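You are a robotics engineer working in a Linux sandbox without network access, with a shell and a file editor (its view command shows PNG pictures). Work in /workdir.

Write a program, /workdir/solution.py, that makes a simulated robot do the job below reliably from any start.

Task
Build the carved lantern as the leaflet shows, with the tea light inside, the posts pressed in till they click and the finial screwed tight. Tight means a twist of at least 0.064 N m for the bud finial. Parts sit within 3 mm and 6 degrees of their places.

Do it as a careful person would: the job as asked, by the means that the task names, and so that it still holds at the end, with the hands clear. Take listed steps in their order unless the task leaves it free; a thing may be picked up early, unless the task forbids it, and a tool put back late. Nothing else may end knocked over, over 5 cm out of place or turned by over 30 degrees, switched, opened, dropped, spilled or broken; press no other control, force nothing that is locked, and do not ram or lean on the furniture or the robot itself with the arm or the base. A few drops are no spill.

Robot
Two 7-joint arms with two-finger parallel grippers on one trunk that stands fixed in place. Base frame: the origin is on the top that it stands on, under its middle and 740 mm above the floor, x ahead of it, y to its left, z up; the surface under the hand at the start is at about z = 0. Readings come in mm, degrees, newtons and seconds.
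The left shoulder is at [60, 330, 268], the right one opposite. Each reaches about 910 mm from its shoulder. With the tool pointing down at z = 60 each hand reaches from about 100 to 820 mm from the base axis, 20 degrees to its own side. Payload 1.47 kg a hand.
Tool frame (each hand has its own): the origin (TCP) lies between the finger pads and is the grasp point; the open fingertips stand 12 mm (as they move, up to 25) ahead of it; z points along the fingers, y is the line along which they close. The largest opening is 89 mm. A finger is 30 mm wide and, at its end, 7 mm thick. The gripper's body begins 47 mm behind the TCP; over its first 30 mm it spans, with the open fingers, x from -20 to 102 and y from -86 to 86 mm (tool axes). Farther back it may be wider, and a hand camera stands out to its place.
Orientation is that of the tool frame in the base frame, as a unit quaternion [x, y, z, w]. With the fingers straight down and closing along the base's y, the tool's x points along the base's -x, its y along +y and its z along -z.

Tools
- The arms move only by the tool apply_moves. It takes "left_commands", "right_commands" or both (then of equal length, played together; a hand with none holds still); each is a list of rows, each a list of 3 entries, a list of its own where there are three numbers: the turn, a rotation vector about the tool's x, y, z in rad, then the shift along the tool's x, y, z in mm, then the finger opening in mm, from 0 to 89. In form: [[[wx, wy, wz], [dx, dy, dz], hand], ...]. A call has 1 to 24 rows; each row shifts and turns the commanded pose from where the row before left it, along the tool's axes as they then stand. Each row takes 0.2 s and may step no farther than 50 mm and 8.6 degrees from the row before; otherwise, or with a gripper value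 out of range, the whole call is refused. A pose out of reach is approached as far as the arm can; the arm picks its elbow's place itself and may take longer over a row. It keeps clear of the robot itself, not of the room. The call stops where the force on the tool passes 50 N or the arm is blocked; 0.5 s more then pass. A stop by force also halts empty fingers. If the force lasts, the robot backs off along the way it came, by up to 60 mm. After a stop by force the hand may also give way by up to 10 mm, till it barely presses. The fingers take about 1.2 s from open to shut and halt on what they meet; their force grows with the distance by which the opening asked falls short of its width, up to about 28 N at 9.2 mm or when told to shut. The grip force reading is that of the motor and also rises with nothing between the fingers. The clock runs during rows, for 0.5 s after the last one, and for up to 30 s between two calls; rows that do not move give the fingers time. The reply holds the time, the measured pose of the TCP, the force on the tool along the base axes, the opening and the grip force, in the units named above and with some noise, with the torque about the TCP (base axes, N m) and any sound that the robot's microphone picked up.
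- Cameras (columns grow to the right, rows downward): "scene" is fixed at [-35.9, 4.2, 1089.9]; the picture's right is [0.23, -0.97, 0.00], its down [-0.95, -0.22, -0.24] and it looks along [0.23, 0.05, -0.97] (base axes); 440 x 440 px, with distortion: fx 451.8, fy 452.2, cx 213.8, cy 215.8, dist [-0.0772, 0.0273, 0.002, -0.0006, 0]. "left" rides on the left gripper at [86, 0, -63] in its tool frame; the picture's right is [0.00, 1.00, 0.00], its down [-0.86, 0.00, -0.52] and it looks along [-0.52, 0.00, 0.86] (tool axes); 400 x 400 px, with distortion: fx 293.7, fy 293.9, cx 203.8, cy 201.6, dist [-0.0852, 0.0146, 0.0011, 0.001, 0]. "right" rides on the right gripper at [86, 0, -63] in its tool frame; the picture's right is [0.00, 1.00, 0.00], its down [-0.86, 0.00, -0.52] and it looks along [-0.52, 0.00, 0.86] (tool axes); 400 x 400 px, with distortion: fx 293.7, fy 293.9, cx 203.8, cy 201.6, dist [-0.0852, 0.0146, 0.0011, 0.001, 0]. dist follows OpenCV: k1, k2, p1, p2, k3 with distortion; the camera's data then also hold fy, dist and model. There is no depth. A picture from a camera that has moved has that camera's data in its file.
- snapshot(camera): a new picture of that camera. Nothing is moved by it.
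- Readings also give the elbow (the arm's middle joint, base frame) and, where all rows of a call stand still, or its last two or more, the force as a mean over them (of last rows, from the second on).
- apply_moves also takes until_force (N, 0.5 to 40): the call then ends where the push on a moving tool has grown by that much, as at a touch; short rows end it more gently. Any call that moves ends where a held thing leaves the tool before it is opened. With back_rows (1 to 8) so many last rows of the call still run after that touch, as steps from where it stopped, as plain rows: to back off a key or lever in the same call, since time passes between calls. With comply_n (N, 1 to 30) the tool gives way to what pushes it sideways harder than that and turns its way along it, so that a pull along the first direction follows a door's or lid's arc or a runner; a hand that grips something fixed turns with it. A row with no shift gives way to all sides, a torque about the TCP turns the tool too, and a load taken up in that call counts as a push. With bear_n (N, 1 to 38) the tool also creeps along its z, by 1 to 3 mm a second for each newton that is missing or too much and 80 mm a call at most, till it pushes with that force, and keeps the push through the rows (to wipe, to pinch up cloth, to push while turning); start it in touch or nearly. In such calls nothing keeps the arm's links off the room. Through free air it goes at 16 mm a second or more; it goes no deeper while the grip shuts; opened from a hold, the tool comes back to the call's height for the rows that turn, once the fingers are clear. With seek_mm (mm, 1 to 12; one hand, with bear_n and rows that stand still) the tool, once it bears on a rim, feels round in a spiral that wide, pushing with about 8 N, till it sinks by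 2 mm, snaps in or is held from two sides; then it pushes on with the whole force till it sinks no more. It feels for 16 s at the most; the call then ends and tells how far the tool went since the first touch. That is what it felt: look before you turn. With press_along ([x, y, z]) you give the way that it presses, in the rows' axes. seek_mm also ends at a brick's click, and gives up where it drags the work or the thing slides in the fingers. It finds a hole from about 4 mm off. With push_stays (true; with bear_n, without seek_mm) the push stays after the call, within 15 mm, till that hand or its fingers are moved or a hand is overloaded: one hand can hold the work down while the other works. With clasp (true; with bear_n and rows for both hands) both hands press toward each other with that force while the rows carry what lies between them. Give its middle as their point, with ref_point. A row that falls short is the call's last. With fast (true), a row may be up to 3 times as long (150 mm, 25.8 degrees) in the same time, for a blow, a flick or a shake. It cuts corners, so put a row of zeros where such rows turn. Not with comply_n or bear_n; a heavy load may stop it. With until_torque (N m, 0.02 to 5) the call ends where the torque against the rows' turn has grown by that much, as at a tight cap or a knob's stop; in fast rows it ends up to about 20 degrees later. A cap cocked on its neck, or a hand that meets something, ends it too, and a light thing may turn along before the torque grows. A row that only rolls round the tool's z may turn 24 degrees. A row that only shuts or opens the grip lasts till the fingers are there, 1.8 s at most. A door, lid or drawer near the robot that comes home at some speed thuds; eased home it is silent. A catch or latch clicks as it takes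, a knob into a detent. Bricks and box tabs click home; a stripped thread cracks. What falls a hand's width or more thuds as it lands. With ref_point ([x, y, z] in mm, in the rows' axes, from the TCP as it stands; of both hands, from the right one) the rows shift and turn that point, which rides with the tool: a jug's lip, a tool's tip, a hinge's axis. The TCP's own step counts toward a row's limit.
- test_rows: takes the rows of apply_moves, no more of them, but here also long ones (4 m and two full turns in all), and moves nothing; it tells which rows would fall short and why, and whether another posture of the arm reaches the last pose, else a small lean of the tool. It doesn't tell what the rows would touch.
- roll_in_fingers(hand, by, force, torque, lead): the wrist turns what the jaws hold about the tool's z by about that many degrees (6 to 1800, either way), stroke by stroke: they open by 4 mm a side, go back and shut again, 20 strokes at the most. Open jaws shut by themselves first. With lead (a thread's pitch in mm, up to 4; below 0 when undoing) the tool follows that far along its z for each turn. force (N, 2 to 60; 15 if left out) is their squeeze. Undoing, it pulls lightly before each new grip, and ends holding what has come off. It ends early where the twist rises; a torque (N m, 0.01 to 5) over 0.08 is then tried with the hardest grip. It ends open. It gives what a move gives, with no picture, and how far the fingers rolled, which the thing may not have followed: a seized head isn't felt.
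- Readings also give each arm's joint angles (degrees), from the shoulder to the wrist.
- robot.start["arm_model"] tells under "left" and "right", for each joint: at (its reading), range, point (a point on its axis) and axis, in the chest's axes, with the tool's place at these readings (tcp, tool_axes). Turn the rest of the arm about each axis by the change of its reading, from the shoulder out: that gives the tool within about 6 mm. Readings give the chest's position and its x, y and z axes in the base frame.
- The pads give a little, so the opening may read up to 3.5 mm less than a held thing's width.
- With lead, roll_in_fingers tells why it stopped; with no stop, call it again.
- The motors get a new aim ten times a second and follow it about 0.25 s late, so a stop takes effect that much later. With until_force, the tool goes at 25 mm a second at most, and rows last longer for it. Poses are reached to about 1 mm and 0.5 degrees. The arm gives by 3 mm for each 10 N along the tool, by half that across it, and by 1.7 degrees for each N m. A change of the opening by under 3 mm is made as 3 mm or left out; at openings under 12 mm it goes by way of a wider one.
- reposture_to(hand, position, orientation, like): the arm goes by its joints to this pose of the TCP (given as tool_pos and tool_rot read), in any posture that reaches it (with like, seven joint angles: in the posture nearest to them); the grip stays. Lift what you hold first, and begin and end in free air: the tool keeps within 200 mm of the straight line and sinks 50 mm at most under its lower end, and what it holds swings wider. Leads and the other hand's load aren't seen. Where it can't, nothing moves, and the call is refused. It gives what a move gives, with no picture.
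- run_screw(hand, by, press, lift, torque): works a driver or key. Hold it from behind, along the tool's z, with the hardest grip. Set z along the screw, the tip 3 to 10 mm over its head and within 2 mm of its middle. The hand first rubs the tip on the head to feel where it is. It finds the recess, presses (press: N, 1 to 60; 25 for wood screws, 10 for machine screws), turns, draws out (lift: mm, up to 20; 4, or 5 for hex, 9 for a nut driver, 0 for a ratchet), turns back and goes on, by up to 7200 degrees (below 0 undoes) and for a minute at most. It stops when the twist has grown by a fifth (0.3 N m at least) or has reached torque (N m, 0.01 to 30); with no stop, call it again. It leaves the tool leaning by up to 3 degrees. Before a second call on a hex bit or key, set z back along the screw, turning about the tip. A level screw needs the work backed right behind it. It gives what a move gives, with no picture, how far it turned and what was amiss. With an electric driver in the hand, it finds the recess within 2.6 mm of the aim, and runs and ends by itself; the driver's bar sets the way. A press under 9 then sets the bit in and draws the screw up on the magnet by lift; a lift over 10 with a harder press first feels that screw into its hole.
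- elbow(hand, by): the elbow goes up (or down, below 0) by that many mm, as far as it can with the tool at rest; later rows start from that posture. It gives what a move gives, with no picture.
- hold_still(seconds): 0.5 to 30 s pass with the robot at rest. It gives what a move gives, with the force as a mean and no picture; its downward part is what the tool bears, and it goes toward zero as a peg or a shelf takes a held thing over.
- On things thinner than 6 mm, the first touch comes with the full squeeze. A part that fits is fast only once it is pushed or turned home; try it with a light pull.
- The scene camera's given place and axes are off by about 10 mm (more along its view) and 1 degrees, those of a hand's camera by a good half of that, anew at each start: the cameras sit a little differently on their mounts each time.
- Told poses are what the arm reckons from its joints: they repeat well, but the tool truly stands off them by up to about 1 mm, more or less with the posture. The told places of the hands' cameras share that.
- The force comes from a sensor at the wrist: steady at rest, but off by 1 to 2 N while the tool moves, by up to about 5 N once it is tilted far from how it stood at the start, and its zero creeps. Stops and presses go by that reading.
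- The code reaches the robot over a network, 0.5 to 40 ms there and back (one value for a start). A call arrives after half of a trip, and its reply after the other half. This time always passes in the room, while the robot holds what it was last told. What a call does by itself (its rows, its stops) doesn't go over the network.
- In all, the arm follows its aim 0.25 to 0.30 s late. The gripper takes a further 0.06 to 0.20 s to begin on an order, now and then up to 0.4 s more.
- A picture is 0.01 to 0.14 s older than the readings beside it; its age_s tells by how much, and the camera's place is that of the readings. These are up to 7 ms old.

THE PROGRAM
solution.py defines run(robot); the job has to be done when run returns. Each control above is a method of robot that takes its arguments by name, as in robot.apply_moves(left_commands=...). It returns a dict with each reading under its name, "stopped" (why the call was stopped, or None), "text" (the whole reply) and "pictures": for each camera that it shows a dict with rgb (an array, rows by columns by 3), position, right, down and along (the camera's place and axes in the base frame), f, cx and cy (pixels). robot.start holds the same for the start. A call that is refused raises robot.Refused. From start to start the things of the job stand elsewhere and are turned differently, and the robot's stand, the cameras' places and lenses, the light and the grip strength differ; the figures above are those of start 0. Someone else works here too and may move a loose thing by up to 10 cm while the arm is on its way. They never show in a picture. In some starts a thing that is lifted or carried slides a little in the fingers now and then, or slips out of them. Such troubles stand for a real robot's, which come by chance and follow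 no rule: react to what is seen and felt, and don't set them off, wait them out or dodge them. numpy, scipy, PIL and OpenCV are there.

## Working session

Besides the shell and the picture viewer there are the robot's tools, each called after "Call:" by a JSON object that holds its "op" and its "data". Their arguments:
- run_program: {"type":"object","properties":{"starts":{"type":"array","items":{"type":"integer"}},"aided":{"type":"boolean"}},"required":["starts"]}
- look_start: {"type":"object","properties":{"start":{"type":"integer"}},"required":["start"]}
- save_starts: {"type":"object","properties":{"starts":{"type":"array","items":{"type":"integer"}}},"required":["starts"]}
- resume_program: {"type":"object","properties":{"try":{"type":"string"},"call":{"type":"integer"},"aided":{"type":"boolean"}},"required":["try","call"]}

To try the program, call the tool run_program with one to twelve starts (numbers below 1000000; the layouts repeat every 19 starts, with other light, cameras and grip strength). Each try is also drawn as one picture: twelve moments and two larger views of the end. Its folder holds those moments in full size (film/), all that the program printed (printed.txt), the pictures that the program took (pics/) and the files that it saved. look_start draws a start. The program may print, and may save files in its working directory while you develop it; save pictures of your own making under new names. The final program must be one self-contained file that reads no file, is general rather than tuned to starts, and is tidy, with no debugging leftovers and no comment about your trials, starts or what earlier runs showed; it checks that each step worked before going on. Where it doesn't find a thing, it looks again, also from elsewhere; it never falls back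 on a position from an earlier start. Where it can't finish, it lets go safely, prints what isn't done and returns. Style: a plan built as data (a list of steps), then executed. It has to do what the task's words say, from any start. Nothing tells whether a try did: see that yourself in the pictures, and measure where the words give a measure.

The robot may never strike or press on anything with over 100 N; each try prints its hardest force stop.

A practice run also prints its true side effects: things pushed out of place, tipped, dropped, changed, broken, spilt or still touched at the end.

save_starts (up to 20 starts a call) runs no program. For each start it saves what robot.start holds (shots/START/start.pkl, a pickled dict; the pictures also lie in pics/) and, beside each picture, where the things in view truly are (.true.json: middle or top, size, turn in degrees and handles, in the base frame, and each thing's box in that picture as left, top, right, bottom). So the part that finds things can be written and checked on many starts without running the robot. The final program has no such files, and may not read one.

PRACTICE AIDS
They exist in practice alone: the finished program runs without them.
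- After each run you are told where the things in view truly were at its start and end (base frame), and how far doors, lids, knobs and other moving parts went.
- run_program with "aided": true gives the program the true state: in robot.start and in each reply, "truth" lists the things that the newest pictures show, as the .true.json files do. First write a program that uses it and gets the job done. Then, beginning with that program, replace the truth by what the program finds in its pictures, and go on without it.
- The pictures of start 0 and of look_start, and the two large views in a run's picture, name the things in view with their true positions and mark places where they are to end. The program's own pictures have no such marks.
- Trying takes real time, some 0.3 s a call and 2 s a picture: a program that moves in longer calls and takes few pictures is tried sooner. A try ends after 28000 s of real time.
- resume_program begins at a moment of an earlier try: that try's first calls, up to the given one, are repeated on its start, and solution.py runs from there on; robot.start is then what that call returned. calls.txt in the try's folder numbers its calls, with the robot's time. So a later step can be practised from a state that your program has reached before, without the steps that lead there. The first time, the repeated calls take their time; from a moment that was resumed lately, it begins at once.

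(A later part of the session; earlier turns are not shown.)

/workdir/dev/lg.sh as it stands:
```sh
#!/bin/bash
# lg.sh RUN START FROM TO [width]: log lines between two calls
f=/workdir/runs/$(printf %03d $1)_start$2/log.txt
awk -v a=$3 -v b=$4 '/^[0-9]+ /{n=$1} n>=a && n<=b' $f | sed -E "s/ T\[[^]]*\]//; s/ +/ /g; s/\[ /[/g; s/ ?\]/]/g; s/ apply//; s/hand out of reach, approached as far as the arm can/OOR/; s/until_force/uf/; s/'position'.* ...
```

Call:
{"op": "run_program", "data": {"starts": [19,20,21,41,23,13,14,15,35,17,18,28], "aided": true}}

```text
start 19: the program ran to its end; ended at 1120 s after 783 calls; force stops 4, the hardest at 54 N; side effects: none; picture: runs/026_start19/film.png
truly, at the start (base frame, mm): lantern base middle [181.0, 128.0, 13.0], turned -74.0 degrees; brass candle cup middle [329.0, 161.0, 9.0], turned 103.0 degrees; battery tea light middle [365.0, 75.0, 19.0], turned 83.0 degrees; pierced panel middle [181.0, -40.0, 57.0], turned -90.0 degrees; pierced panel middle [233.0, -40.0, 57.0], turned -90.0 degrees; pierced panel middle [285.0, -40.0, 57.0], turned -90.0 degrees; pierced panel middle [337.0, -40.0, 57.0], turned -90.0 degrees; lantern roof middle [222.0, 463.0, 39.0], turned -112.0 degrees; grooved post middle [181.0, 260.0, 74.0], turned -90.0 degrees; grooved post middle [233.0, 260.0, 74.0], turned -90.0 degrees; grooved post middle [285.0, 260.0, 74.0], turned -90.0 degrees; grooved post middle [337.0, 260.0, 74.0], turned -90.0 degrees; bud finial middle [364.0, 318.0, 15.0], turned 167.0 degrees; carved lantern leaflet middle [531.0, 106.0, 133.0], turned -89.0 degrees; round petal middle [369.0, 588.0, 10.0], turned 89.0 degrees; round petal middle [304.0, 588.0, 10.0], turned -89.0 degrees
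truly, at the end (base frame, mm): lantern base middle [183.0, 125.0, 13.0], turned -73.0 degrees; pierced panel middle [196.0, 80.0, 79.0], turned 17.0 degrees; pierced panel middle [139.0, 111.0, 79.0], turned -73.0 degrees; top frame middle [184.0, 125.0, 141.0], turned 17.0 degrees; lantern roof middle [185.0, 124.0, 179.0], turned -163.0 degrees; grooved post middle [126.0, 155.0, 78.0], turned 107.0 degrees; grooved post middle [153.0, 67.0, 78.0], turned -73.0 degrees; grooved post middle [241.0, 94.0, 78.0], turned -163.0 degrees; bud finial middle [391.0, 392.0, 14.0], turned 96.0 degrees; jointed crocodile leaflet middle [408.0, -760.0, 133.0], turned -90.0 degrees; right leg middle [214.0, -768.0, 10.0], turned -90.0 degrees; left leg middle [214.0, -678.0, 10.0], turned -90.0 degrees; left leg middle [214.0, -858.0, 10.0], turned -90.0 degrees; right leg middle [214.0, -588.0, 10.0], turned -90.0 degrees; crocodile head middle [84.0, -617.0, 12.0], turned -90.0 degrees; flower panel leaflet middle [533.0, 900.0, 133.0], turned -90.0 degrees
! c90 s0 look over the table: the right hand was stopped (stopped in row 6 (right hand): the force on the tool passed its limit at 50 N (the readings are from after the stop); the commanded pose is now the measured one)
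! c220 s1 put the cup in the bas: the cup is not where it was
! c433 s10 put the third post in : the right hand does not get to where it is needed
! c438 s10 put the third post in : the right hand was stopped (stopped (right hand): the force on the tool passed its limit at 50 N (the readings are from after the stop); the commanded pose is now the measured one)
! c439 s10 put the third post in : the right hand was stopped (stopped in row 5 (right hand): the force on the tool passed its limit at 50 N (the readings are from after the stop); the commanded pose is now the measured one)
! c667 s21 screw the finial on: the finial is not where it was
! c686 s21 screw the finial on: the finial is not where it was
! c704 s21 screw the finial on: the finial is not where it was
! c718 s21 screw the finial on: the finial is not where it was
! c735 s21 screw the finial on: the finial is not where it was
! c748 s21 screw the finial on: the finial is not where it was
! c766 s21 screw the finial on: the finial is not where it was
STOPPED c779 s21 screw the finial on: the finial is not where it was

start 20: the program ran to its end; ended at 392 s after 245 calls; force stops 0; side effects: none; picture: runs/026_start20/film.png
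truly, at the start (base frame, mm): lantern base middle [247.0, 23.0, 13.0], turned 31.0 degrees; brass candle cup middle [388.0, 67.0, 9.0], turned 71.0 degrees; battery tea light middle [119.0, -81.0, 19.0], turned 2.0 degrees; pierced panel middle [231.0, -140.0, 57.0], turned -90.0 degrees; pierced panel middle [283.0, -140.0, 57.0], turned -90.0 degrees; pierced panel middle [335.0, -140.0, 57.0], turned -90.0 degrees; pierced panel middle [387.0, -140.0, 57.0], turned -90.0 degrees; top frame middle [217.0, -318.0, 7.0], turned -165.0 degrees; lantern roof middle [302.0, 308.0, 39.0], turned -92.0 degrees; grooved post middle [231.0, 160.0, 74.0], turned -90.0 degrees; grooved post middle [283.0, 160.0, 74.0], turned -90.0 degrees; grooved post middle [335.0, 160.0, 74.0], turned -90.0 degrees; grooved post middle [387.0, 160.0, 74.0], turned -90.0 degrees; bud finial middle [528.0, 303.0, 15.0], turned 155.0 degrees; carved lantern leaflet middle [551.0, 33.0, 133.0], turned -94.0 degrees; round petal middle [419.0, 488.0, 10.0], turned 89.0 degrees
truly, at the end (base frame, mm): lantern base middle [247.0, 23.0, 13.0], turned 31.0 degrees; pierced panel middle [231.0, -140.0, 57.0], turned -90.0 degrees; pierced panel middle [283.0, -140.0, 57.0], turned -90.0 degrees; pierced panel middle [335.0, -140.0, 57.0], turned -90.0 degrees; pierced panel middle [387.0, -140.0, 57.0], turned -90.0 degrees; top frame middle [217.0, -318.0, 7.0], turned -165.0 degrees; lantern roof middle [302.0, 308.0, 39.0], turned -92.0 degrees; bud finial middle [241.0, -511.0, 15.0], turned -128.0 degrees; left leg middle [264.0, -778.0, 10.0], turned -90.0 degrees; right leg middle [264.0, -688.0, 10.0], turned -90.0 degrees; jointed crocodile leaflet middle [458.0, -860.0, 133.0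], turned -90.0 degrees; crocodile head middle [134.0, -717.0, 12.0], turned -90.0 degrees; right leg middle [264.0, -868.0, 10.0], turned -90.0 degrees; hip piece middle [-8.0, -772.0, 12.0], turned -96.0 degrees; round petal middle [354.0, 488.0, 10.0], turned -89.0 degrees; upper tail piece middle [-13.0, -660.0, 12.0], turned -85.0 degrees
! c224 s3 get the finial ready: the right hand was stopped (stopped in row 8 (right hand): the arm was blocked (hand on something outside); the commanded pose is now the measured one)
! c225 s3 get the finial ready: the right hand was stopped (stopped in row 2 (right hand): the arm was blocked (hand on something outside); the commanded pose is now the measured one)
! c226 s3 get the finial ready: the right hand was stopped (stopped in row 2 (right hand): the arm was blocked (hand on something outside); the commanded pose is now the measured one)
! c227 s3 get the finial ready: the right hand was stopped (stopped in row 2 (right hand): the arm was blocked (hand on something outside); the commanded pose is now the measured one)
! c228 s3 get the finial ready: the right hand was stopped (stopped in row 2 (right hand): the arm was blocked (hand on something outside); the commanded pose is now the measured one)
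! c229 s3 get the finial ready: the right hand was stopped (stopped in row 2 (right hand): the arm was blocked (hand on something outside); the commanded pose is now the measured one)
! c230 s3 get the finial ready: the right hand was stopped (stopped in row 2 (right hand): the arm was blocked (hand on something outside); the commanded pose is now the measured one)
STOPPED c231 s3 get the finial ready: the right hand was stopped (stopped in row 2 (right hand): the arm was blocked (hand on something outside); the commanded pose is now the measured one)

start 21: the program ran to its end; ended at 892 s after 515 calls; force stops 0; side effects: none; picture: runs/026_start21/film.png
truly, at the start (base frame, mm): lantern base middle [272.0, 55.0, 13.0], turned -81.0 degrees; brass candle cup middle [423.0, 84.0, 9.0], turned -39.0 degrees; battery tea light middle [88.0, 31.0, 19.0], turned -46.0 degrees; pierced panel middle [231.0, -140.0, 57.0], turned -90.0 degrees; pierced panel middle [283.0, -140.0, 57.0], turned -90.0 degrees; pierced panel middle [335.0, -140.0, 57.0], turned -90.0 degrees; pierced panel middle [387.0, -140.0, 57.0], turned -90.0 degrees; top frame middle [269.0, -311.0, 7.0], turned 63.0 degrees; lantern roof middle [225.0, 281.0, 39.0], turned 164.0 degrees; grooved post middle [231.0, 160.0, 74.0], turned -90.0 degrees; grooved post middle [283.0, 160.0, 74.0], turned -90.0 degrees; grooved post middle [335.0, 160.0, 74.0], turned -90.0 degrees; grooved post middle [387.0, 160.0, 74.0], turned -90.0 degrees; bud finial middle [410.0, 374.0, 15.0], turned -63.0 degrees; carved lantern leaflet middle [583.0, 20.0, 133.0], turned -90.0 degrees; round petal middle [419.0, 488.0, 10.0], turned 89.0 degrees
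truly, at the end (base frame, mm): lantern base middle [273.0, 55.0, 13.0], turned -81.0 degrees; brass candle cup middle [272.0, 55.0, 29.0], turned 15.0 degrees; battery tea light middle [273.0, 54.0, 49.0], turned -67.0 degrees; pierced panel middle [228.0, 48.0, 79.0], turned -81.0 degrees; lantern roof middle [272.0, 56.0, 179.0], turned 99.0 degrees; grooved post middle [325.0, 17.0, 78.0], turned -81.0 degrees; grooved post middle [311.0, 108.0, 78.0], turned -81.0 degrees; grooved post middle [220.0, 93.0, 78.0], turned -171.0 degrees; grooved post middle [235.0, 2.0, 78.0], turned -171.0 degrees; bud finial middle [272.0, 56.0, 229.0], turned -126.0 degrees; left leg middle [264.0, -778.0, 10.0], turned -90.0 degrees; right leg middle [264.0, -688.0, 10.0], turned -90.0 degrees; jointed crocodile leaflet middle [458.0, -860.0, 133.0], turned -90.0 degrees; crocodile head middle [134.0, -717.0, 12.0], turned -90.0 degrees; right leg middle [264.0, -868.0, 10.0], turned -90.0 degrees; carved leaf middle [429.0, 685.0, 8.0], turned -90.0 degrees
BUILT 510 calls 1696 s

start 41: the program ran to its end; ended at 980 s after 570 calls; force stops 0; side effects: none; picture: runs/026_start41/film.png
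truly, at the start (base frame, mm): lantern base middle [277.0, 125.0, 13.0], turned -109.0 degrees; brass candle cup middle [422.0, 120.0, 9.0], turned -28.0 degrees; battery tea light middle [494.0, 148.0, 19.0], turned 104.0 degrees; pierced panel middle [281.0, -40.0, 57.0], turned -90.0 degrees; pierced panel middle [333.0, -40.0, 57.0], turned -90.0 degrees; pierced panel middle [385.0, -40.0, 57.0], turned -90.0 degrees; pierced panel middle [437.0, -40.0, 57.0], turned -90.0 degrees; top frame middle [429.0, -179.0, 7.0], turned 19.0 degrees; lantern roof middle [296.0, 413.0, 39.0], turned -118.0 degrees; grooved post middle [281.0, 260.0, 74.0], turned -90.0 degrees; grooved post middle [333.0, 260.0, 74.0], turned -90.0 degrees; grooved post middle [385.0, 260.0, 74.0], turned -90.0 degrees; grooved post middle [437.0, 260.0, 74.0], turned -90.0 degrees; bud finial middle [442.0, 479.0, 15.0], turned -77.0 degrees; carved lantern leaflet middle [633.0, 120.0, 133.0], turned -90.0 degrees
truly, at the end (base frame, mm): lantern base middle [279.0, 124.0, 13.0], turned -109.0 degrees; pierced panel middle [263.0, 82.0, 79.0], turned -19.0 degrees; pierced panel middle [236.0, 140.0, 79.0], turned -109.0 degrees; top frame middle [278.0, 124.0, 141.0], turned -19.0 degrees; lantern roof middle [278.0, 124.0, 179.0], turned 159.0 degrees; grooved post middle [250.0, 183.0, 78.0], turned -109.0 degrees; grooved post middle [307.0, 66.0, 78.0], turned -109.0 degrees; grooved post middle [220.0, 96.0, 78.0], turned -109.0 degrees; bud finial middle [278.0, 124.0, 229.0], turned 177.0 degrees; right leg middle [314.0, -768.0, 10.0], turned -90.0 degrees; left leg middle [314.0, -678.0, 10.0], turned -90.0 degrees; round petal middle [339.0, 648.0, 10.0], turned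 101.0 degrees; crocodile head middle [184.0, -617.0, 12.0], turned -90.0 degrees; left leg middle [314.0, -858.0, 10.0], turned -90.0 degrees; jointed crocodile leaflet middle [508.0, -760.0, 133.0], turned -90.0 degrees; right leg middle [314.0, -588.0, 10.0], turned -90.0 degrees
! c138 s2 put the tea light in t: the tea light is not where it was
BUILT 565 calls 1837 s

start 23: the program ran to its end; ended at 1038 s after 619 calls; force stops 0; side effects: none; picture: runs/026_start23/film.png
truly, at the start (base frame, mm): lantern base middle [309.0, -1.0, 13.0], turned -74.0 degrees; brass candle cup middle [357.0, 315.0, 9.0], turned -135.0 degrees; battery tea light middle [438.0, -24.0, 19.0], turned -123.0 degrees; pierced panel middle [231.0, -140.0, 57.0], turned -90.0 degrees; pierced panel middle [283.0, -140.0, 57.0], turned -90.0 degrees; pierced panel middle [335.0, -140.0, 57.0], turned -90.0 degrees; pierced panel middle [387.0, -140.0, 57.0], turned -90.0 degrees; top frame middle [362.0, -316.0, 7.0], turned -122.0 degrees; lantern roof middle [217.0, 291.0, 39.0], turned -100.0 degrees; grooved post middle [231.0, 160.0, 74.0], turned -90.0 degrees; grooved post middle [283.0, 160.0, 74.0], turned -90.0 degrees; grooved post middle [335.0, 160.0, 74.0], turned -90.0 degrees; grooved post middle [387.0, 160.0, 74.0], turned -90.0 degrees; bud finial middle [437.0, 109.0, 15.0], turned 62.0 degrees; carved lantern leaflet middle [585.0, -62.0, 133.0], turned -90.0 degrees
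truly, at the end (base frame, mm): lantern base middle [310.0, -1.0, 13.0], turned -78.0 degrees; pierced panel middle [300.0, 44.0, 79.0], turned -167.0 degrees; pierced panel middle [265.0, -12.0, 79.0], turned 103.0 degrees; lantern roof middle [310.0, -1.0, 179.0], turned -170.0 degrees; grooved post middle [275.0, -56.0, 78.0], turned -167.0 degrees; grooved post middle [255.0, 34.0, 78.0], turned -167.0 degrees; grooved post middle [345.0, 54.0, 78.0], turned -78.0 degrees; bud finial middle [310.0, -1.0, 229.0], turned 39.0 degrees; left leg middle [264.0, -778.0, 10.0], turned -90.0 degrees; right leg middle [265.0, -688.0, 10.0], turned -90.0 degrees; jointed crocodile leaflet middle [458.0, -860.0, 133.0], turned -90.0 degrees; crocodile head middle [134.0, -717.0, 12.0], turned -90.0 degrees; right leg middle [265.0, -868.0, 10.0], turned -90.0 degrees; round petal middle [289.0, 548.0, 10.0], turned 101.0 degrees; round petal middle [354.0, 548.0, 10.0], turned -100.0 degrees; round petal middle [224.0, 488.0, 10.0], turned 97.0 degrees
! c458 s20 put the roof on the fr: the right hand does not get to where it is needed
! c471 s20 put the roof on the fr: the right hand does not get to where it is needed
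! c483 s20 put the roof on the fr: the right hand does not get to where it is needed
! c495 s20 put the roof on the fr: the right hand does not get to where it is needed
! c508 s20 put the roof on the fr: the right hand does not get to where it is needed
! c521 s20 put the roof on the fr: the right hand does not get to where it is needed
BUILT 615 calls 1883 s

start 13: the program ran to its end; ended at 1026 s after 588 calls; force stops 0; side effects: none; picture: runs/026_start13/film.png
truly, at the start (base frame, mm): lantern base middle [293.0, 79.0, 13.0], turned 92.0 degrees; brass candle cup middle [477.0, 37.0, 9.0], turned 86.0 degrees; battery tea light middle [137.0, 84.0, 19.0], turned 125.0 degrees; pierced panel middle [281.0, -90.0, 57.0], turned -90.0 degrees; pierced panel middle [333.0, -90.0, 57.0], turned -90.0 degrees; pierced panel middle [385.0, -90.0, 57.0], turned -90.0 degrees; pierced panel middle [437.0, -90.0, 57.0], turned -90.0 degrees; top frame middle [392.0, -266.0, 7.0], turned -45.0 degrees; lantern roof middle [254.0, 380.0, 39.0], turned -84.0 degrees; grooved post middle [281.0, 210.0, 74.0], turned -90.0 degrees; grooved post middle [333.0, 210.0, 74.0], turned -90.0 degrees; grooved post middle [385.0, 210.0, 74.0], turned -90.0 degrees; grooved post middle [437.0, 210.0, 74.0], turned -90.0 degrees; bud finial middle [406.0, 71.0, 15.0], turned -73.0 degrees; carved lantern leaflet middle [632.0, 58.0, 133.0], turned -90.0 degrees; round petal middle [404.0, 538.0, 10.0], turned -89.0 degrees
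truly, at the end (base frame, mm): lantern base middle [297.0, 77.0, 13.0], turned 91.0 degrees; lantern roof middle [297.0, 77.0, 179.0], turned 89.0 degrees; bud finial middle [297.0, 77.0, 229.0], turned 155.0 degrees; left leg middle [314.0, -728.0, 10.0], turned -90.0 degrees; crocodile head middle [184.0, -667.0, 12.0], turned -90.0 degrees; right leg middle [314.0, -818.0, 10.0], turned -90.0 degrees; right leg middle [314.0, -638.0, 10.0], turned -90.0 degrees; round petal middle [274.0, 598.0, 10.0], turned 101.0 degrees; jointed crocodile leaflet middle [508.0, -810.0, 133.0], turned -90.0 degrees; round petal middle [339.0, 598.0, 10.0], turned 101.0 degrees; round petal middle [274.0, 538.0, 10.0], turned 97.0 degrees; hip piece middle [42.0, -722.0, 12.0], turned -96.0 degrees; round petal middle [404.0, 598.0, 10.0], turned -100.0 degrees; round petal middle [339.0, 538.0, 10.0], turned -81.0 degrees; carved leaf middle [479.0, 735.0, 8.0], turned -90.0 degrees; chest piece middle [35.0, -842.0, 12.0], turned -82.0 degrees
! c113 s1 put the cup in the bas: the cup is not where it was
BUILT 583 calls 1953 s

start 14: the program ran to its end; ended at 963 s after 543 calls; force stops 0; side effects: none; picture: runs/026_start14/film.png
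truly, at the start (base frame, mm): lantern base middle [290.0, -15.0, 13.0], turned -118.0 degrees; brass candle cup middle [432.0, 55.0, 9.0], turned 161.0 degrees; battery tea light middle [456.0, -40.0, 19.0], turned -98.0 degrees; pierced panel middle [281.0, -190.0, 57.0], turned -90.0 degrees; pierced panel middle [333.0, -190.0, 57.0], turned -90.0 degrees; pierced panel middle [385.0, -190.0, 57.0], turned -90.0 degrees; pierced panel middle [437.0, -190.0, 57.0], turned -90.0 degrees; top frame middle [455.0, -450.0, 7.0], turned -55.0 degrees; lantern roof middle [248.0, 263.0, 39.0], turned -141.0 degrees; grooved post middle [281.0, 110.0, 74.0], turned -90.0 degrees; grooved post middle [333.0, 110.0, 74.0], turned -90.0 degrees; grooved post middle [385.0, 110.0, 74.0], turned -90.0 degrees; grooved post middle [437.0, 110.0, 74.0], turned -90.0 degrees; bud finial middle [444.0, 200.0, 15.0], turned 133.0 degrees; carved lantern leaflet middle [633.0, -30.0, 133.0], turned -90.0 degrees
truly, at the end (base frame, mm): lantern base middle [291.0, -16.0, 13.0], turned -118.0 degrees; pierced panel middle [331.0, -37.0, 79.0], turned 62.0 degrees; lantern roof middle [291.0, -16.0, 179.0], turned 150.0 degrees; grooved post middle [272.0, 47.0, 78.0], turned 152.0 degrees; grooved post middle [229.0, -34.0, 78.0], turned 152.0 degrees; grooved post middle [353.0, 3.0, 78.0], turned -118.0 degrees; grooved post middle [310.0, -78.0, 78.0], turned -118.0 degrees; bud finial middle [291.0, -16.0, 229.0], turned 44.0 degrees; right leg middle [315.0, -737.0, 10.0], turned -90.0 degrees; crocodile head middle [184.0, -767.0, 12.0], turned -90.0 degrees; left leg middle [314.0, -827.0, 10.0], turned -90.0 degrees; right leg middle [315.0, -917.0, 10.0], turned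 -90.0 degrees; upper tail piece middle [37.0, -710.0, 12.0], turned -85.0 degrees; hip piece middle [42.0, -822.0, 12.0], turned -96.0 degrees; jointed crocodile leaflet middle [508.0, -910.0, 133.0], turned -90.0 degrees; carved leaf middle [479.0, 635.0, 8.0], turned -90.0 degrees
! c111 s1 put the cup in the bas: the cup is not where it was
BUILT 539 calls 1838 s

start 15: the program ran to its end; ended at 962 s after 561 calls; force stops 0; side effects: none; picture: runs/026_start15/film.png
truly, at the start (base frame, mm): lantern base middle [358.0, 86.0, 13.0], turned -97.0 degrees; brass candle cup middle [134.0, 67.0, 9.0], turned 164.0 degrees; battery tea light middle [453.0, -217.0, 19.0], turned 81.0 degrees; pierced panel middle [281.0, -90.0, 57.0], turned -90.0 degrees; pierced panel middle [333.0, -90.0, 57.0], turned -90.0 degrees; pierced panel middle [385.0, -90.0, 57.0], turned -90.0 degrees; pierced panel middle [437.0, -90.0, 57.0], turned -90.0 degrees; top frame middle [322.0, -298.0, 7.0], turned 164.0 degrees; lantern roof middle [245.0, 408.0, 39.0], turned 67.0 degrees; grooved post middle [281.0, 210.0, 74.0], turned -90.0 degrees; grooved post middle [333.0, 210.0, 74.0], turned -90.0 degrees; grooved post middle [385.0, 210.0, 74.0], turned -90.0 degrees; grooved post middle [437.0, 210.0, 74.0], turned -90.0 degrees; bud finial middle [201.0, 158.0, 15.0], turned 58.0 degrees; carved lantern leaflet middle [626.0, 73.0, 133.0], turned -91.0 degrees
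truly, at the end (base frame, mm): lantern base middle [361.0, 85.0, 13.0], turned -97.0 degrees; battery tea light middle [362.0, 85.0, 49.0], turned 89.0 degrees; pierced panel middle [367.0, 131.0, 79.0], turned -7.0 degrees; pierced panel middle [316.0, 91.0, 79.0], turned -97.0 degrees; pierced panel middle [356.0, 39.0, 79.0], turned -7.0 degrees; top frame middle [362.0, 85.0, 141.0], turned 83.0 degrees; lantern roof middle [362.0, 85.0, 179.0], turned -99.0 degrees; grooved post middle [401.0, 34.0, 78.0], turned -7.0 degrees; grooved post middle [321.0, 136.0, 78.0], turned -97.0 degrees; grooved post middle [310.0, 45.0, 78.0], turned 173.0 degrees; grooved post middle [412.0, 125.0, 78.0], turned -97.0 degrees; bud finial middle [362.0, 85.0, 229.0], turned -139.0 degrees; left leg middle [314.0, -728.0, 10.0], turned -90.0 degrees; crocodile head middle [184.0, -667.0, 12.0], turned -90.0 degrees; right leg middle [314.0, -818.0, 10.0], turned -90.0 degrees; right leg middle [314.0, -638.0, 10.0], turned -90.0 degrees
! c453 s20 put the roof on the fr: the roof slipped out of the fingers
BUILT 556 calls 1831 s

start 35: the program ran to its end; ended at 934 s after 523 calls; force stops 0; side effects: none; picture: runs/026_start35/film.png
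truly, at the start (base frame, mm): lantern base middle [265.0, -227.0, 13.0], turned -107.0 degrees; brass candle cup middle [435.0, -220.0, 9.0], turned 153.0 degrees; battery tea light middle [170.0, -61.0, 19.0], turned 132.0 degrees; pierced panel middle [281.0, -390.0, 57.0], turned -90.0 degrees; pierced panel middle [333.0, -390.0, 57.0], turned -90.0 degrees; pierced panel middle [385.0, -390.0, 57.0], turned -90.0 degrees; pierced panel middle [437.0, -390.0, 57.0], turned -90.0 degrees; top frame middle [138.0, -488.0, 7.0], turned -137.0 degrees; lantern roof middle [346.0, 71.0, 39.0], turned -99.0 degrees; grooved post middle [281.0, -90.0, 74.0], turned -90.0 degrees; grooved post middle [333.0, -90.0, 74.0], turned -90.0 degrees; grooved post middle [385.0, -90.0, 74.0], turned -90.0 degrees; grooved post middle [437.0, -90.0, 74.0], turned -90.0 degrees; bud finial middle [487.0, 99.0, 15.0], turned -167.0 degrees; carved lantern leaflet middle [626.0, -339.0, 133.0], turned -91.0 degrees; round petal middle [404.0, 238.0, 10.0], turned -89.0 degrees
truly, at the end (base frame, mm): lantern base middle [268.0, -224.0, 13.0], turned -108.0 degrees; brass candle cup middle [268.0, -224.0, 29.0], turned 164.0 degrees; battery tea light middle [268.0, -224.0, 49.0], turned 129.0 degrees; pierced panel middle [224.0, -210.0, 79.0], turned 72.0 degrees; pierced panel middle [253.0, -268.0, 79.0], turned -18.0 degrees; pierced panel middle [281.0, -180.0, 79.0], turned -18.0 degrees; pierced panel middle [312.0, -238.0, 79.0], turned 72.0 degrees; lantern roof middle [267.0, -224.0, 179.0], turned 160.0 degrees; grooved post middle [325.0, -195.0, 78.0], turned -108.0 degrees; grooved post middle [297.0, -282.0, 78.0], turned -18.0 degrees; grooved post middle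 [238.0, -166.0, 78.0], turned -108.0 degrees; grooved post middle [210.0, -254.0, 78.0], turned -108.0 degrees; bud finial middle [267.0, -224.0, 229.0], turned 55.0 degrees; right leg middle [314.0, -938.0, 10.0], turned -90.0 degrees; crocodile head middle [184.0, -967.0, 12.0], turned -90.0 degrees; upper tail piece middle [37.0, -910.0, 12.0], turned -85.0 degrees
! c453 s20 put the roof on the fr: the right hand does not get to where it is needed
BUILT 519 calls 1868 s

start 17: the program ran to its end; ended at 941 s after 544 calls; force stops 0; side effects: none; picture: runs/026_start17/film.png
truly, at the start (base frame, mm): lantern base middle [206.0, 16.0, 13.0], turned 46.0 degrees; brass candle cup middle [410.0, -234.0, 9.0], turned 53.0 degrees; battery tea light middle [299.0, 218.0, 19.0], turned 6.0 degrees; pierced panel middle [231.0, -140.0, 57.0], turned -90.0 degrees; pierced panel middle [283.0, -140.0, 57.0], turned -90.0 degrees; pierced panel middle [335.0, -140.0, 57.0], turned -90.0 degrees; pierced panel middle [387.0, -140.0, 57.0], turned -90.0 degrees; top frame middle [315.0, -362.0, 7.0], turned -83.0 degrees; lantern roof middle [234.0, 344.0, 39.0], turned -75.0 degrees; grooved post middle [231.0, 160.0, 74.0], turned -90.0 degrees; grooved post middle [283.0, 160.0, 74.0], turned -90.0 degrees; grooved post middle [335.0, 160.0, 74.0], turned -90.0 degrees; grooved post middle [387.0, 160.0, 74.0], turned -90.0 degrees; bud finial middle [534.0, 276.0, 15.0], turned -104.0 degrees; carved lantern leaflet middle [580.0, -40.0, 133.0], turned -89.0 degrees; round petal middle [289.0, 488.0, 10.0], turned -81.0 degrees
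truly, at the end (base frame, mm): lantern base middle [206.0, 15.0, 13.0], turned 46.0 degrees; brass candle cup middle [206.0, 15.0, 29.0], turned 38.0 degrees; battery tea light middle [206.0, 15.0, 49.0], turned -68.0 degrees; pierced panel middle [238.0, 48.0, 79.0], turned -44.0 degrees; pierced panel middle [172.0, 47.0, 79.0], turned -135.0 degrees; pierced panel middle [238.0, -18.0, 79.0], turned -134.0 degrees; pierced panel middle [173.0, -18.0, 79.0], turned -44.0 degrees; lantern roof middle [206.0, 15.0, 179.0], turned -46.0 degrees; grooved post middle [206.0, -50.0, 78.0], turned -134.0 degrees; grooved post middle [205.0, 80.0, 78.0], turned -134.0 degrees; grooved post middle [271.0, 15.0, 78.0], turned -134.0 degrees; grooved post middle [141.0, 14.0, 78.0], turned -135.0 degrees; bud finial middle [206.0, 15.0, 229.0], turned 127.0 degrees; left leg middle [264.0, -778.0, 10.0], turned -90.0 degrees; right leg middle [265.0, -688.0, 10.0], turned -90.0 degrees; jointed crocodile leaflet middle [458.0, -860.0, 133.0], turned -90.0 degrees
BUILT 539 calls 1821 s

start 18: the program ran to its end; ended at 920 s after 519 calls; force stops 0; side effects: none; picture: runs/026_start18/film.png
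truly, at the start (base frame, mm): lantern base middle [199.0, -89.0, 13.0], turned -23.0 degrees; brass candle cup middle [345.0, -54.0, 9.0], turned -94.0 degrees; battery tea light middle [470.0, -341.0, 19.0], turned -118.0 degrees; pierced panel middle [281.0, -240.0, 57.0], turned -90.0 degrees; pierced panel middle [333.0, -240.0, 57.0], turned -90.0 degrees; pierced panel middle [385.0, -240.0, 57.0], turned -90.0 degrees; pierced panel middle [437.0, -240.0, 57.0], turned -90.0 degrees; top frame middle [265.0, -406.0, 7.0], turned 40.0 degrees; lantern roof middle [357.0, 190.0, 39.0], turned 10.0 degrees; grooved post middle [281.0, 60.0, 74.0], turned -90.0 degrees; grooved post middle [333.0, 60.0, 74.0], turned -90.0 degrees; grooved post middle [385.0, 60.0, 74.0], turned -90.0 degrees; grooved post middle [437.0, 60.0, 74.0], turned -90.0 degrees; bud finial middle [140.0, 167.0, 15.0], turned 162.0 degrees; carved lantern leaflet middle [621.0, -117.0, 133.0], turned -93.0 degrees
truly, at the end (base frame, mm): lantern base middle [198.0, -89.0, 13.0], turned -24.0 degrees; pierced panel middle [180.0, -131.0, 79.0], turned 157.0 degrees; lantern roof middle [198.0, -90.0, 179.0], turned -26.0 degrees; grooved post middle [138.0, -113.0, 78.0], turned -113.0 degrees; bud finial middle [198.0, -90.0, 229.0], turned 94.0 degrees; right leg middle [315.0, -787.0, 10.0], turned -90.0 degrees; crocodile head middle [184.0, -817.0, 12.0], turned -90.0 degrees; upper tail piece middle [37.0, -760.0, 12.0], turned -85.0 degrees; carved leaf middle [479.0, 815.0, 8.0], turned -90.0 degrees; hip piece middle [42.0, -872.0, 12.0], turned -96.0 degrees; jointed crocodile leaflet middle [508.0, -960.0, 133.0], turned -90.0 degrees; carved leaf middle [479.0,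 585.0, 8.0], turned -90.0 degrees; round petal middle [274.0, 448.0, 10.0], turned 101.0 degrees; round petal middle [339.0, 448.0, 10.0], turned 101.0 degrees
BUILT 514 calls 1737 s

start 28: the program ran to its end; ended at 901 s after 513 calls; force stops 0; side effects: none; picture: runs/026_start28/film.png
truly, at the start (base frame, mm): lantern base middle [294.0, 63.0, 13.0], turned -89.0 degrees; brass candle cup middle [130.0, -80.0, 9.0], turned 52.0 degrees; battery tea light middle [406.0, 49.0, 19.0], turned 75.0 degrees; pierced panel middle [231.0, -140.0, 57.0], turned -90.0 degrees; pierced panel middle [283.0, -140.0, 57.0], turned -90.0 degrees; pierced panel middle [335.0, -140.0, 57.0], turned -90.0 degrees; pierced panel middle [387.0, -140.0, 57.0], turned -90.0 degrees; top frame middle [372.0, -333.0, 7.0], turned -131.0 degrees; lantern roof middle [345.0, 331.0, 39.0], turned -47.0 degrees; grooved post middle [231.0, 160.0, 74.0], turned -90.0 degrees; grooved post middle [283.0, 160.0, 74.0], turned -90.0 degrees; grooved post middle [335.0, 160.0, 74.0], turned -90.0 degrees; grooved post middle [387.0, 160.0, 74.0], turned -90.0 degrees; bud finial middle [166.0, 2.0, 15.0], turned 95.0 degrees; carved lantern leaflet middle [573.0, -37.0, 133.0], turned -90.0 degrees; round petal middle [419.0, 488.0, 10.0], turned 89.0 degrees
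truly, at the end (base frame, mm): lantern base middle [291.0, 67.0, 13.0], turned -91.0 degrees; lantern roof middle [291.0, 68.0, 179.0], turned -92.0 degrees; bud finial middle [291.0, 68.0, 229.0], turned -11.0 degrees; left leg middle [264.0, -778.0, 10.0], turned -90.0 degrees; right leg middle [264.0, -688.0, 10.0], turned -90.0 degrees; crocodile head middle [134.0, -717.0, 12.0], turned -90.0 degrees; jointed crocodile leaflet middle [458.0, -860.0, 133.0], turned -90.0 degrees; right leg middle [264.0, -868.0, 10.0], turned -90.0 degrees; round petal middle [224.0, 548.0, 10.0], turned 101.0 degrees; round petal middle [289.0, 548.0, 10.0], turned 101.0 degrees; round petal middle [354.0, 548.0, 10.0], turned -100.0 degrees; round petal middle [224.0, 488.0, 10.0], turned 97.0 degrees; round petal middle [419.0, 548.0, 10.0], turned 87.0 degrees; round petal middle [289.0, 488.0, 10.0], turned -81.0 degrees; hip piece middle [-8.0, -772.0, 12.0], turned -96.0 degrees; upper tail piece middle [-13.0, -660.0, 12.0], turned -85.0 degrees
! c133 s2 put the tea light in t: the tea light is not where it was
BUILT 509 calls 1759 s
```

```bash
cd /workdir; dev/lg.sh 26 19 72 96 210; echo; dev/lg.sh 26 19 422 446 210
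```

```text
72 l [163.7 34.4 184.1] y80.7 [-0.08 -8.06] F[-0.8, -0.4, 0.3] w88.9 g0.0 J[67 -22 6 145 -2 64 -26] el559 
73 snap left # 12
calib left True [-2.97 -2.8 -8.43 0.36 0.23 0.07] [180.92 128.32 0. 0. 0. 16.22] 0.43
74 l [167.4 155.5 186.4] y26.2 [0. -2.] F[-0.4, -0.2, 0.4] w88.9 g0.0 J[74 -59 -12 166 -13 73 -82] el462 
75 l [159.8 187.6 187.4] y10.7 [-0.34 0.03] F[-0.1, -0.4, 0.2] w88.9 g0.0 J[75 -71 -17 169 -16 81 -98] el409 
76 l [160. 187.4 188.4] y10.9 [-0.23 0.02] F[-0.5, -0.4, 0.3] w88.9 g0.1 J[75 -71 -17 169 -16 82 -97] el410 
77 snap left # 13
calib left True [-2.99 -2.74 -8.48 0.37 0.22 0.07] [180.91 128.34 0. 0. 0. 16.21] 0.43
78 l [282.8 79. 188.7] y11.3 [0.49 30.85] F[-0.6, -0.6, 0.2] w88.9 g0.0 J[105 -18 -67 132 8 75 -130] el554 
79 l [282.9 79.2 188.7] y10.7 [0.02 31.23] F[-0.9, -0.4, -0.2] w88.9 g0.1 J[106 -17 -68 132 8 75 -131] el554 
80 snap left # 14
calib left True [-3. -2.71 -8.47 0.38 0.22 0.07] [180.91 128.35 0. 0. 0. 16.22] 0.44
81 l [355.6 140.2 329.7] y43.2 [-0.01 27.] F[-0.1, -0.5, -0.6] w88.9 g0.1 J[83 -31 -52 120 2 86 -101] el535 
82 elbow l [355.6 140. 330.2] y43.2 [-0.05 26.9] F[-0.2, -0.5, -0.5] w88.9 g0.1 J[53 -20 -31 119 15 88 -114] el559 {'by': 300} ['left OOR: row 1']
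83 l [443.2 321.1 330.2] y107.9 [0.03 18.53] F[0.3, -0.5, -0.3] w88.9 g0.0 J[29 -27 -31 125 4 73 -73] el550 
84 l [419.6 537.6 330.2] y172.5 [-0.19 9.88] F[-0.2, -0.5, 0.2] w88.9 g0.0 J[4 -23 -31 121 -7 70 -31] el556 
85 l [275.3 722.1 330.8] y-122.8 [-0.06 1.08] F[-0.3, -0.1, 0.5] w88.9 g0.1 J[-15 -10 -43 108 -7 78 2] el563 
86 l [250.7 739.8 330.4] y-115.0 [-0.04 0.16] F[-0.3, 0.1, 0.4] w88.9 g0.0 J[-17 -8 -45 106 -6 79 5] el563 
87 l [249.6 740.2 330.7] y-115.0 [0.03 0.25] F[-0.5, 0.1, 0.5] w88.9 g0.0 J[-17 -8 -45 106 -6 79 5] el563 
88 r [443. -614.7 299.3] y167.9 [0.15 6.24] F[-0.3, 0.5, -0.5] w88.9 g0.0 J[-28 -5 -10 112 2 67 -26] el564 
89 r [565.8 -364.8 265.4] y-131.2 [-0.02 14.13] F[-0.5, 0.3, -0.3] w88.9 g0.0 J[-11 0 3 113 14 60 -64] el561 
90 r [570.5 -233.8 249.8] y-104.1 [0.71 17.55] F[-0.9, 0.9, -0.4] w88.9 g0.0 J[-5 4 9 111 18 60 -80] el557 ['stops so far: 1, the hardest at 50 N', 'stopped in row 6 (right hand): the force on the tool passed i
! c90 s0 look over the table: the right hand was stopped (stopped in row 6 (right hand): the force on the tool passed its limit at 50 N (the readings are from after the stop); the commanded pose is now the meas
91 r [439.4 -90.5 344.7] y-125.6 [-0.01 21.92] F[0.1, 0.2, -0.6] w88.9 g0.0 J[3 -23 21 125 22 59 -39] el557 ['stops so far: 1, the hardest at 50 N']
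92 r [189.9 -19.1 372.5] y-159.3 [-0.08 29.81] F[-0.3, 0.2, -0.3] w88.9 g0.0 J[10 -68 41 136 30 74 17] el414 ['stops so far: 1, the hardest at 50 N']
93 hold_ r [190. -19.1 372.3] y-159.3 [-0.08 29.81] F[-0.2, 0.1, -0.4] w88.9 g0.0 J[10 -68 41 136 30 74 17] el414 {'seconds': 0.5} ['stops so far: 1, the hardest at 50 N']
94 r [190. -19.1 372.3] y-159.3 [-0.08 29.81] F[-0.2, 0.2, -0.3] w88.9 g0.1 J[10 -68 41 136 30 74 17] el414 ['stops so far: 1, the hardest at 50 N']
95 repos r [161.4 -21.2 372.2] y-163.5 [-0.09 30.95] F[-0.8, 0.1, -0.4] w88.9 g0.1 J[92 -40 1 135 -30 79 80] el525 {like: [93.83, -40.33, -0.0, 134.90, -30.09, 79.62, 78.00]} ['stops so far: 1, the hardest at 5
96 r [160.3 -21.9 371.4] y-163.5 [-0.21 30.97] F[-0.4, 0.2, -0.3] w88.9 g0.1 J[92 -41 1 135 -30 79 80] el525 ['stops so far: 1, the hardest at 50 N']

422 hold_ r [569.1 -409.1 317.6] y136.2 [-3.43 1.46] F[-22.4, -12.6, -0.5] w42.1 g0.1 J[-8 4 -2 98 2 75 34] el556 {'seconds': 0.5} ['stops so far: 2, the hardest at 54 N']
423 r [566.8 -407. 321.4] y136.0 [-2.89 -0.18] F[-27.1, -10.2, -10.1] w42.5 g0.1 J[-8 5 -2 96 3 78 34] el555 ['stops so far: 2, the hardest at 54 N']
424 hold_ r [566.9 -406.9 321.4] y135.8 [-2.89 -0.19] F[-27.3, -10.0, -9.8] w42.5 g0.0 J[-8 5 -2 96 3 78 34] el555 {'seconds': 0.5} ['stops so far: 2, the hardest at 54 N']
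unwind refused
425 r [467.5 -633.7 350.7] y130.7 [1.25 0.57] F[0.0, 0.5, -1.0] w42.1 g0.0 J[-22 6 -15 90 0 84 12] el554 ['stops so far: 2, the hardest at 54 N']
426 hold_ r [467.8 -633.8 351.1] y130.7 [1.25 0.57] F[-0.1, 0.3, -1.2] w42.5 g0.1 J[-22 6 -15 90 0 84 12] el554 {'seconds': 0.5} ['stops so far: 2, the hardest at 54 N']
427 r [468.5 -632.9 350.9] y130.7 [1.25 0.57] F[-0.1, 0.4, -1.0] w42.1 g0.1 J[-22 6 -15 90 0 84 12] el554 ['stops so far: 2, the hardest at 54 N']
428 repos r [249.6 -739.7 329.9] y115.0 [0.19 0.12] F[-0.1, 0.1, -1.1] w42.1 g0.3 J[-62 -6 -3 106 0 79 0] el565 {like: [-64.53, -5.32, -0.0, 106.05, 0.67, 79.25, -2.99]} ['stops so far: 2, the hardest at 54 N']
429 r [440.4 -629.4 330.1] y127.3 [0.36 -0.21] F[-0.4, 0.1, -1.4] w42.1 g0.0 J[-47 1 10 99 0 80 15] el560 ['stops so far: 2, the hardest at 54 N']
430 r [569.8 -411.2 329.8] y135.3 [-3.44 1.44] F[-25.5, -14.7, -1.9] w42.1 g0.0 J[-36 5 27 95 0 77 36] el555 ['stops so far: 2, the hardest at 54 N']
431 hold_ r [570. -410.7 329.9] y135.3 [-3.65 1.35] F[-24.8, -14.2, -2.0] w42.1 g0.0 J[-36 5 27 95 0 77 36] el556 {'seconds': 0.5} ['stops so far: 2, the hardest at 54 N']
432 r [172.4 211.4 300.6] y-174.5 [1.79 -3.3] F[-0.5, -0.2, -0.6] w42.1 g0.1 J[30 31 65 81 -24 87 89] el509 ['right OOR: row 19 (row 19: the arm would meet the other arm; short by 22.0 mm and 1.0 degrees)', 'st
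433 hold_ r [172.7 211.2 300.7] y-174.5 [1.68 -3.29] F[-0.2, -0.1, -0.8] w42.1 g0.1 J[30 30 65 82 -24 87 88] el509 {'seconds': 0.5} ['stops so far: 2, the hardest at 54 N']
! c433 s10 put the third post in : the right hand does not get to where it is needed
plan post left 6.15 [16. -36. 0. 167. 4. 64. 15.] [31. -36. 0. 167. 11. 60. 42.]
434 r [415.9 63.7 330.3] y170.6 [1.13 -2.55] F[-0.2, 0.2, -0.9] w42.5 g0.1 J[-3 23 64 83 -19 88 70] el528 ['stops so far: 2, the hardest at 54 N']
435 r [547.2 -205.9 329.9] y155.2 [1.22 0.85] F[-19.0, 11.2, -2.1] w42.1 g0.0 J[-40 9 59 94 -9 82 46] el553 ['stops so far: 2, the hardest at 54 N']
436 hold_ r [547.4 -206.5 329.4] y155.2 [1.42 1.02] F[-19.3, 10.7, -1.6] w42.1 g0.2 J[-40 9 59 94 -10 82 46] el553 {'seconds': 0.5} ['stops so far: 2, the hardest at 54 N']
437 r [547.4 -206.5 329.4] y155.2 [1.42 1.02] F[-19.2, 10.7, -1.7] w42.1 g0.1 J[-40 9 59 94 -10 82 46] el553 ['stops so far: 2, the hardest at 54 N']
438 repos r [550.6 -230.3 328.3] y154.2 [1.97 3.74] F[-0.7, -1.3, -1.5] w42.1 g0.0 J[-42 5 58 98 -8 78 43] el558 {like: [-64.53, -5.32, -0.0, 106.05, 0.67, 79.25, -2.99]} ['stops so far: 3, the hardest at 54 N'
! c438 s10 put the third post in : the right hand was stopped (stopped (right hand): the force on the tool passed its limit at 50 N (the readings are from after the stop); the commanded pose is now the measured
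plan post left 6.15 [16. -36. 0. 167. 4. 64. 15.] [31. -36. 0. 167. 11. 60. 42.]
439 r [553.4 -298.1 331.7] y150.9 [1.86 3.8] F[0.3, -0.4, -1.9] w42.1 g0.1 J[-46 2 53 99 -6 78 37] el560 ['stops so far: 4, the hardest at 54 N', 'stopped in row 5 (right hand): the force on the tool passed its
! c439 s10 put the third post in : the right hand was stopped (stopped in row 5 (right hand): the force on the tool passed its limit at 50 N (the readings are from after the stop); the commanded pose is now the
plan post left 6.15 [16. -36. 0. 167. 4. 64. 15.] [31. -36. 0. 167. 11. 60. 42.]
440 r [477.2 -555.6 331.9] y134.2 [1.41 1.96] F[-0.3, 0.3, -0.9] w42.5 g0.0 J[-60 -3 32 103 -1 78 18] el563 ['stops so far: 4, the hardest at 54 N']
441 r [249.8 -739.4 331.3] y115.1 [-0.06 0.1] F[0.4, -0.4, -1.4] w42.1 g0.0 J[-74 -6 9 106 1 79 -1] el565 ['stops so far: 4, the hardest at 54 N']
442 r [250.2 -739.4 331.1] y115.2 [0.19 0.12] F[-0.1, 0.1, -1.4] w42.1 g0.2 J[-74 -6 9 106 1 79 -1] el565 ['stops so far: 4, the hardest at 54 N']
443 l [363.4 506.7 274.7] y-141.6 [-0.15 -6.02] F[-1.1, 0.1, 0.1] w42.1 g0.0 J[-8 -21 -20 128 -6 78 14] el559 ['stops so far: 4, the hardest at 54 N']
444 l [293.7 290.6 212.4] y-172.7 [-0.14 -13.12] F[-1.2, 0.3, 0.2] w42.1 g0.1 J[8 -36 -2 149 2 79 14] el537 ['stops so far: 4, the hardest at 54 N']
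445 l [256.6 261.2 198.2] y179.9 [0.02 -15.17] F[-1.6, 0.0, 0.6] w42.1 g0.0 J[14 -40 1 154 4 80 13] el527 ['stops so far: 4, the hardest at 54 N']
446 l [256.4 260.7 177.7] y-180.0 [0.23 -15.17] F[-1.6, -0.1, 0.5] w42.1 g0.0 J[14 -39 1 157 5 76 13] el530 ['stops so far: 4, the hardest at 54 N']
```

View /workdir/runs/026_start19/film.png

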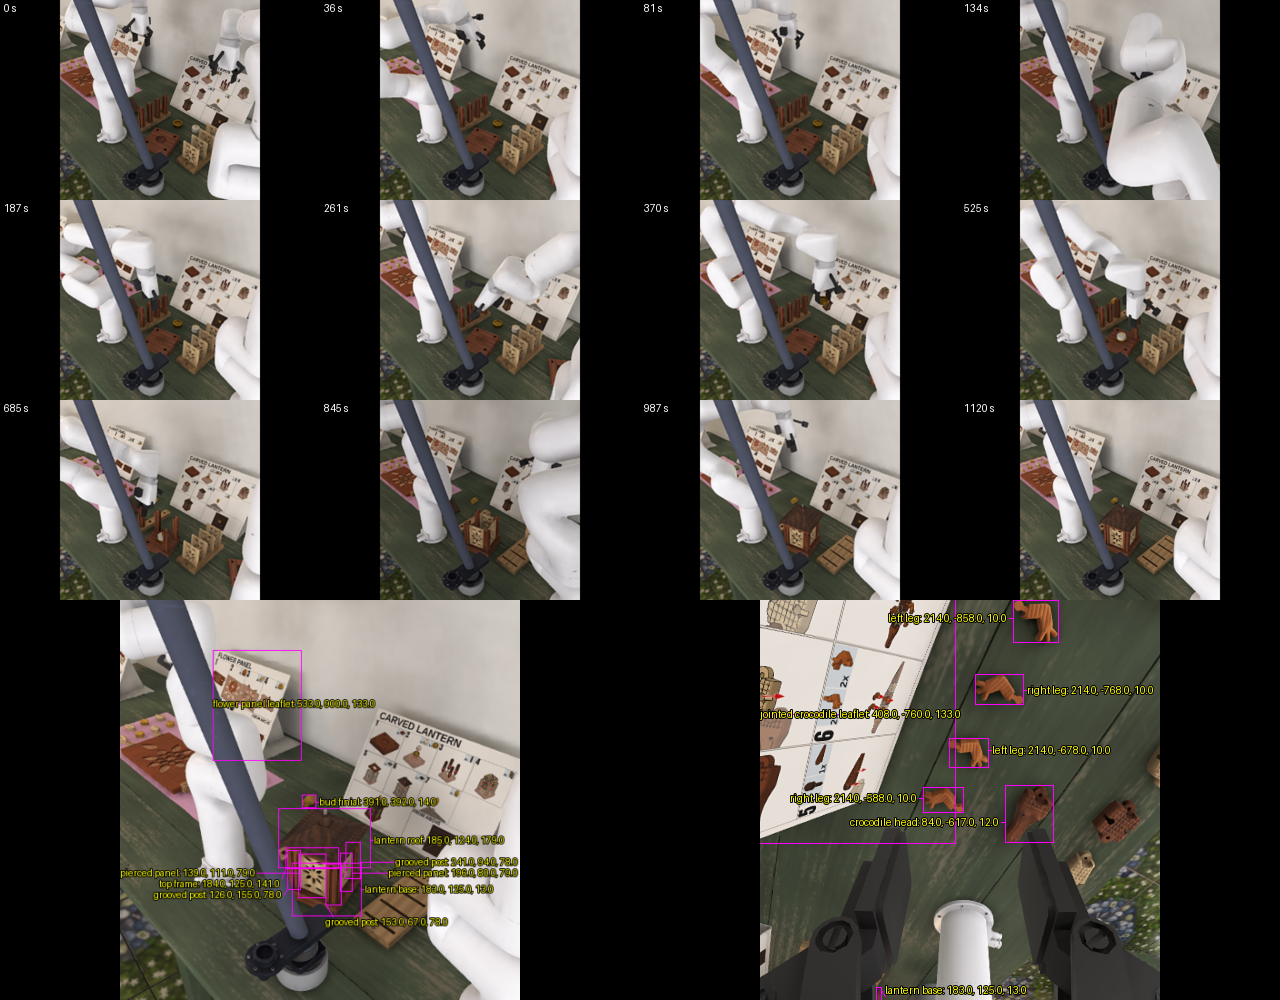

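```bash
cd /workdir; dev/lg.sh 26 19 410 421 250; ls runs/026_start19/film; cat dev/m3.py
```

```text
410 l [151.2 70.3 170.7] y-163.7 [0.23 -0.03] F[-1.1, 0.2, 1.2] w0.0 g21.8 J[35 -44 34 158 26 63 65] el510 {'uf': 3} ['stops so far: 2, the hardest at 54 N', 'TOUCH']
touch 0.91
411 l [151.8 67.5 169.4] y-163.8 [0.94 0.1] F[-1.6, 1.1, 1.4] w0.0 g21.8 J[35 -44 34 158 26 62 65] el510 {'uf': 26} ['heard: snap', 'stops so far: 2, the hardest at 54 N', 'TOUCH']
412 l [152. 68. 194.6] y-163.8 [1.07 0.19] F[-1.2, 0.5, -0.1] w0.0 g21.4 J[34 -46 32 155 25 67 65] el504 ['stops so far: 2, the hardest at 54 N']
413 l [151.9 68. 194.3] y-163.8 [0.96 0.21] F[-1.1, 0.4, 0.1] w0.0 g21.1 J[34 -46 32 155 25 67 65] el504 ['stops so far: 2, the hardest at 54 N']
== state 413 next 9
===== 9 get the finial ready
414 l [151.9 68.1 194.2] y-163.8 [0.96 0.21] F[-1.0, 0.4, 0.0] w0.0 g21.4 J[34 -46 32 155 25 67 65] el504 ['stops so far: 2, the hardest at 54 N']
== state 414 next 10
===== 10 put the third post in the base
plan post right 5.63 [74. 35. 0. 88. 1. 57. 72.] [73. 20. 0. 110. 0. 50. -33.]
415 l [257.2 97.8 330.2] y-156.5 [0.67 -0.14] F[-1.1, 0.3, 0.3] w0.0 g21.6 J[23 -37 18 131 11 84 61] el532 ['stops so far: 2, the hardest at 54 N']
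416 l [414.9 280.6 330.] y-141.1 [0.87 0.06] F[-0.9, 0.6, -0.3] w0.0 g21.6 J[8 -24 0 124 0 80 46] el557 ['stops so far: 2, the hardest at 54 N']
417 l [401.8 559.3 330.5] y-126.2 [0.2 -0.1] F[-1.0, 0.0, -0.2] w0.0 g21.4 J[-8 -14 -23 114 -5 80 25] el564 ['stops so far: 2, the hardest at 54 N']
418 l [250.7 738.6 329.8] y-115.0 [0.1 -0.06] F[-0.9, 0.4, 0.3] w0.0 g21.6 J[-21 -7 -41 106 -5 80 4] el564 ['stops so far: 2, the hardest at 54 N']
419 l [250.1 739.9 330.4] y-114.9 [0. -0.] F[-1.3, 0.4, 0.3] w0.0 g21.3 J[-21 -7 -41 106 -5 80 4] el564 ['stops so far: 2, the hardest at 54 N']
420 r [439.8 -629.1 324.6] y127.7 [-0.31 -0.15] F[-0.3, 0.0, -1.2] w42.1 g0.0 J[-23 1 -16 100 0 79 14] el560 ['stops so far: 2, the hardest at 54 N']
421 r [568.7 -409.5 317.7] y136.2 [-3.07 1.48] F[-22.5, -12.8, -0.7] w42.1 g0.1 J[-7 4 -2 98 2 75 34] el556 ['stops so far: 2, the hardest at 54 N']
00_0s.png
01_36s.png
02_81s.png
03_134s.png
04_187s.png
05_261s.png
06_370s.png
07_525s.png
08_685s.png
09_845s.png
10_987s.png
11_1120s.png
from dv import *
run,start=sys.argv[1:3]; P=load(run,start)
idx=[int(a) for a in sys.argv[4:]] or range(len(P)); sc=float(sys.argv[3])
sheet([draw(mkview(P[i]),[],sc,label=f"#{i} {P[i]['cam']} {P[i]['name']}") for i in idx],int(1650/(400*sc)))
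```

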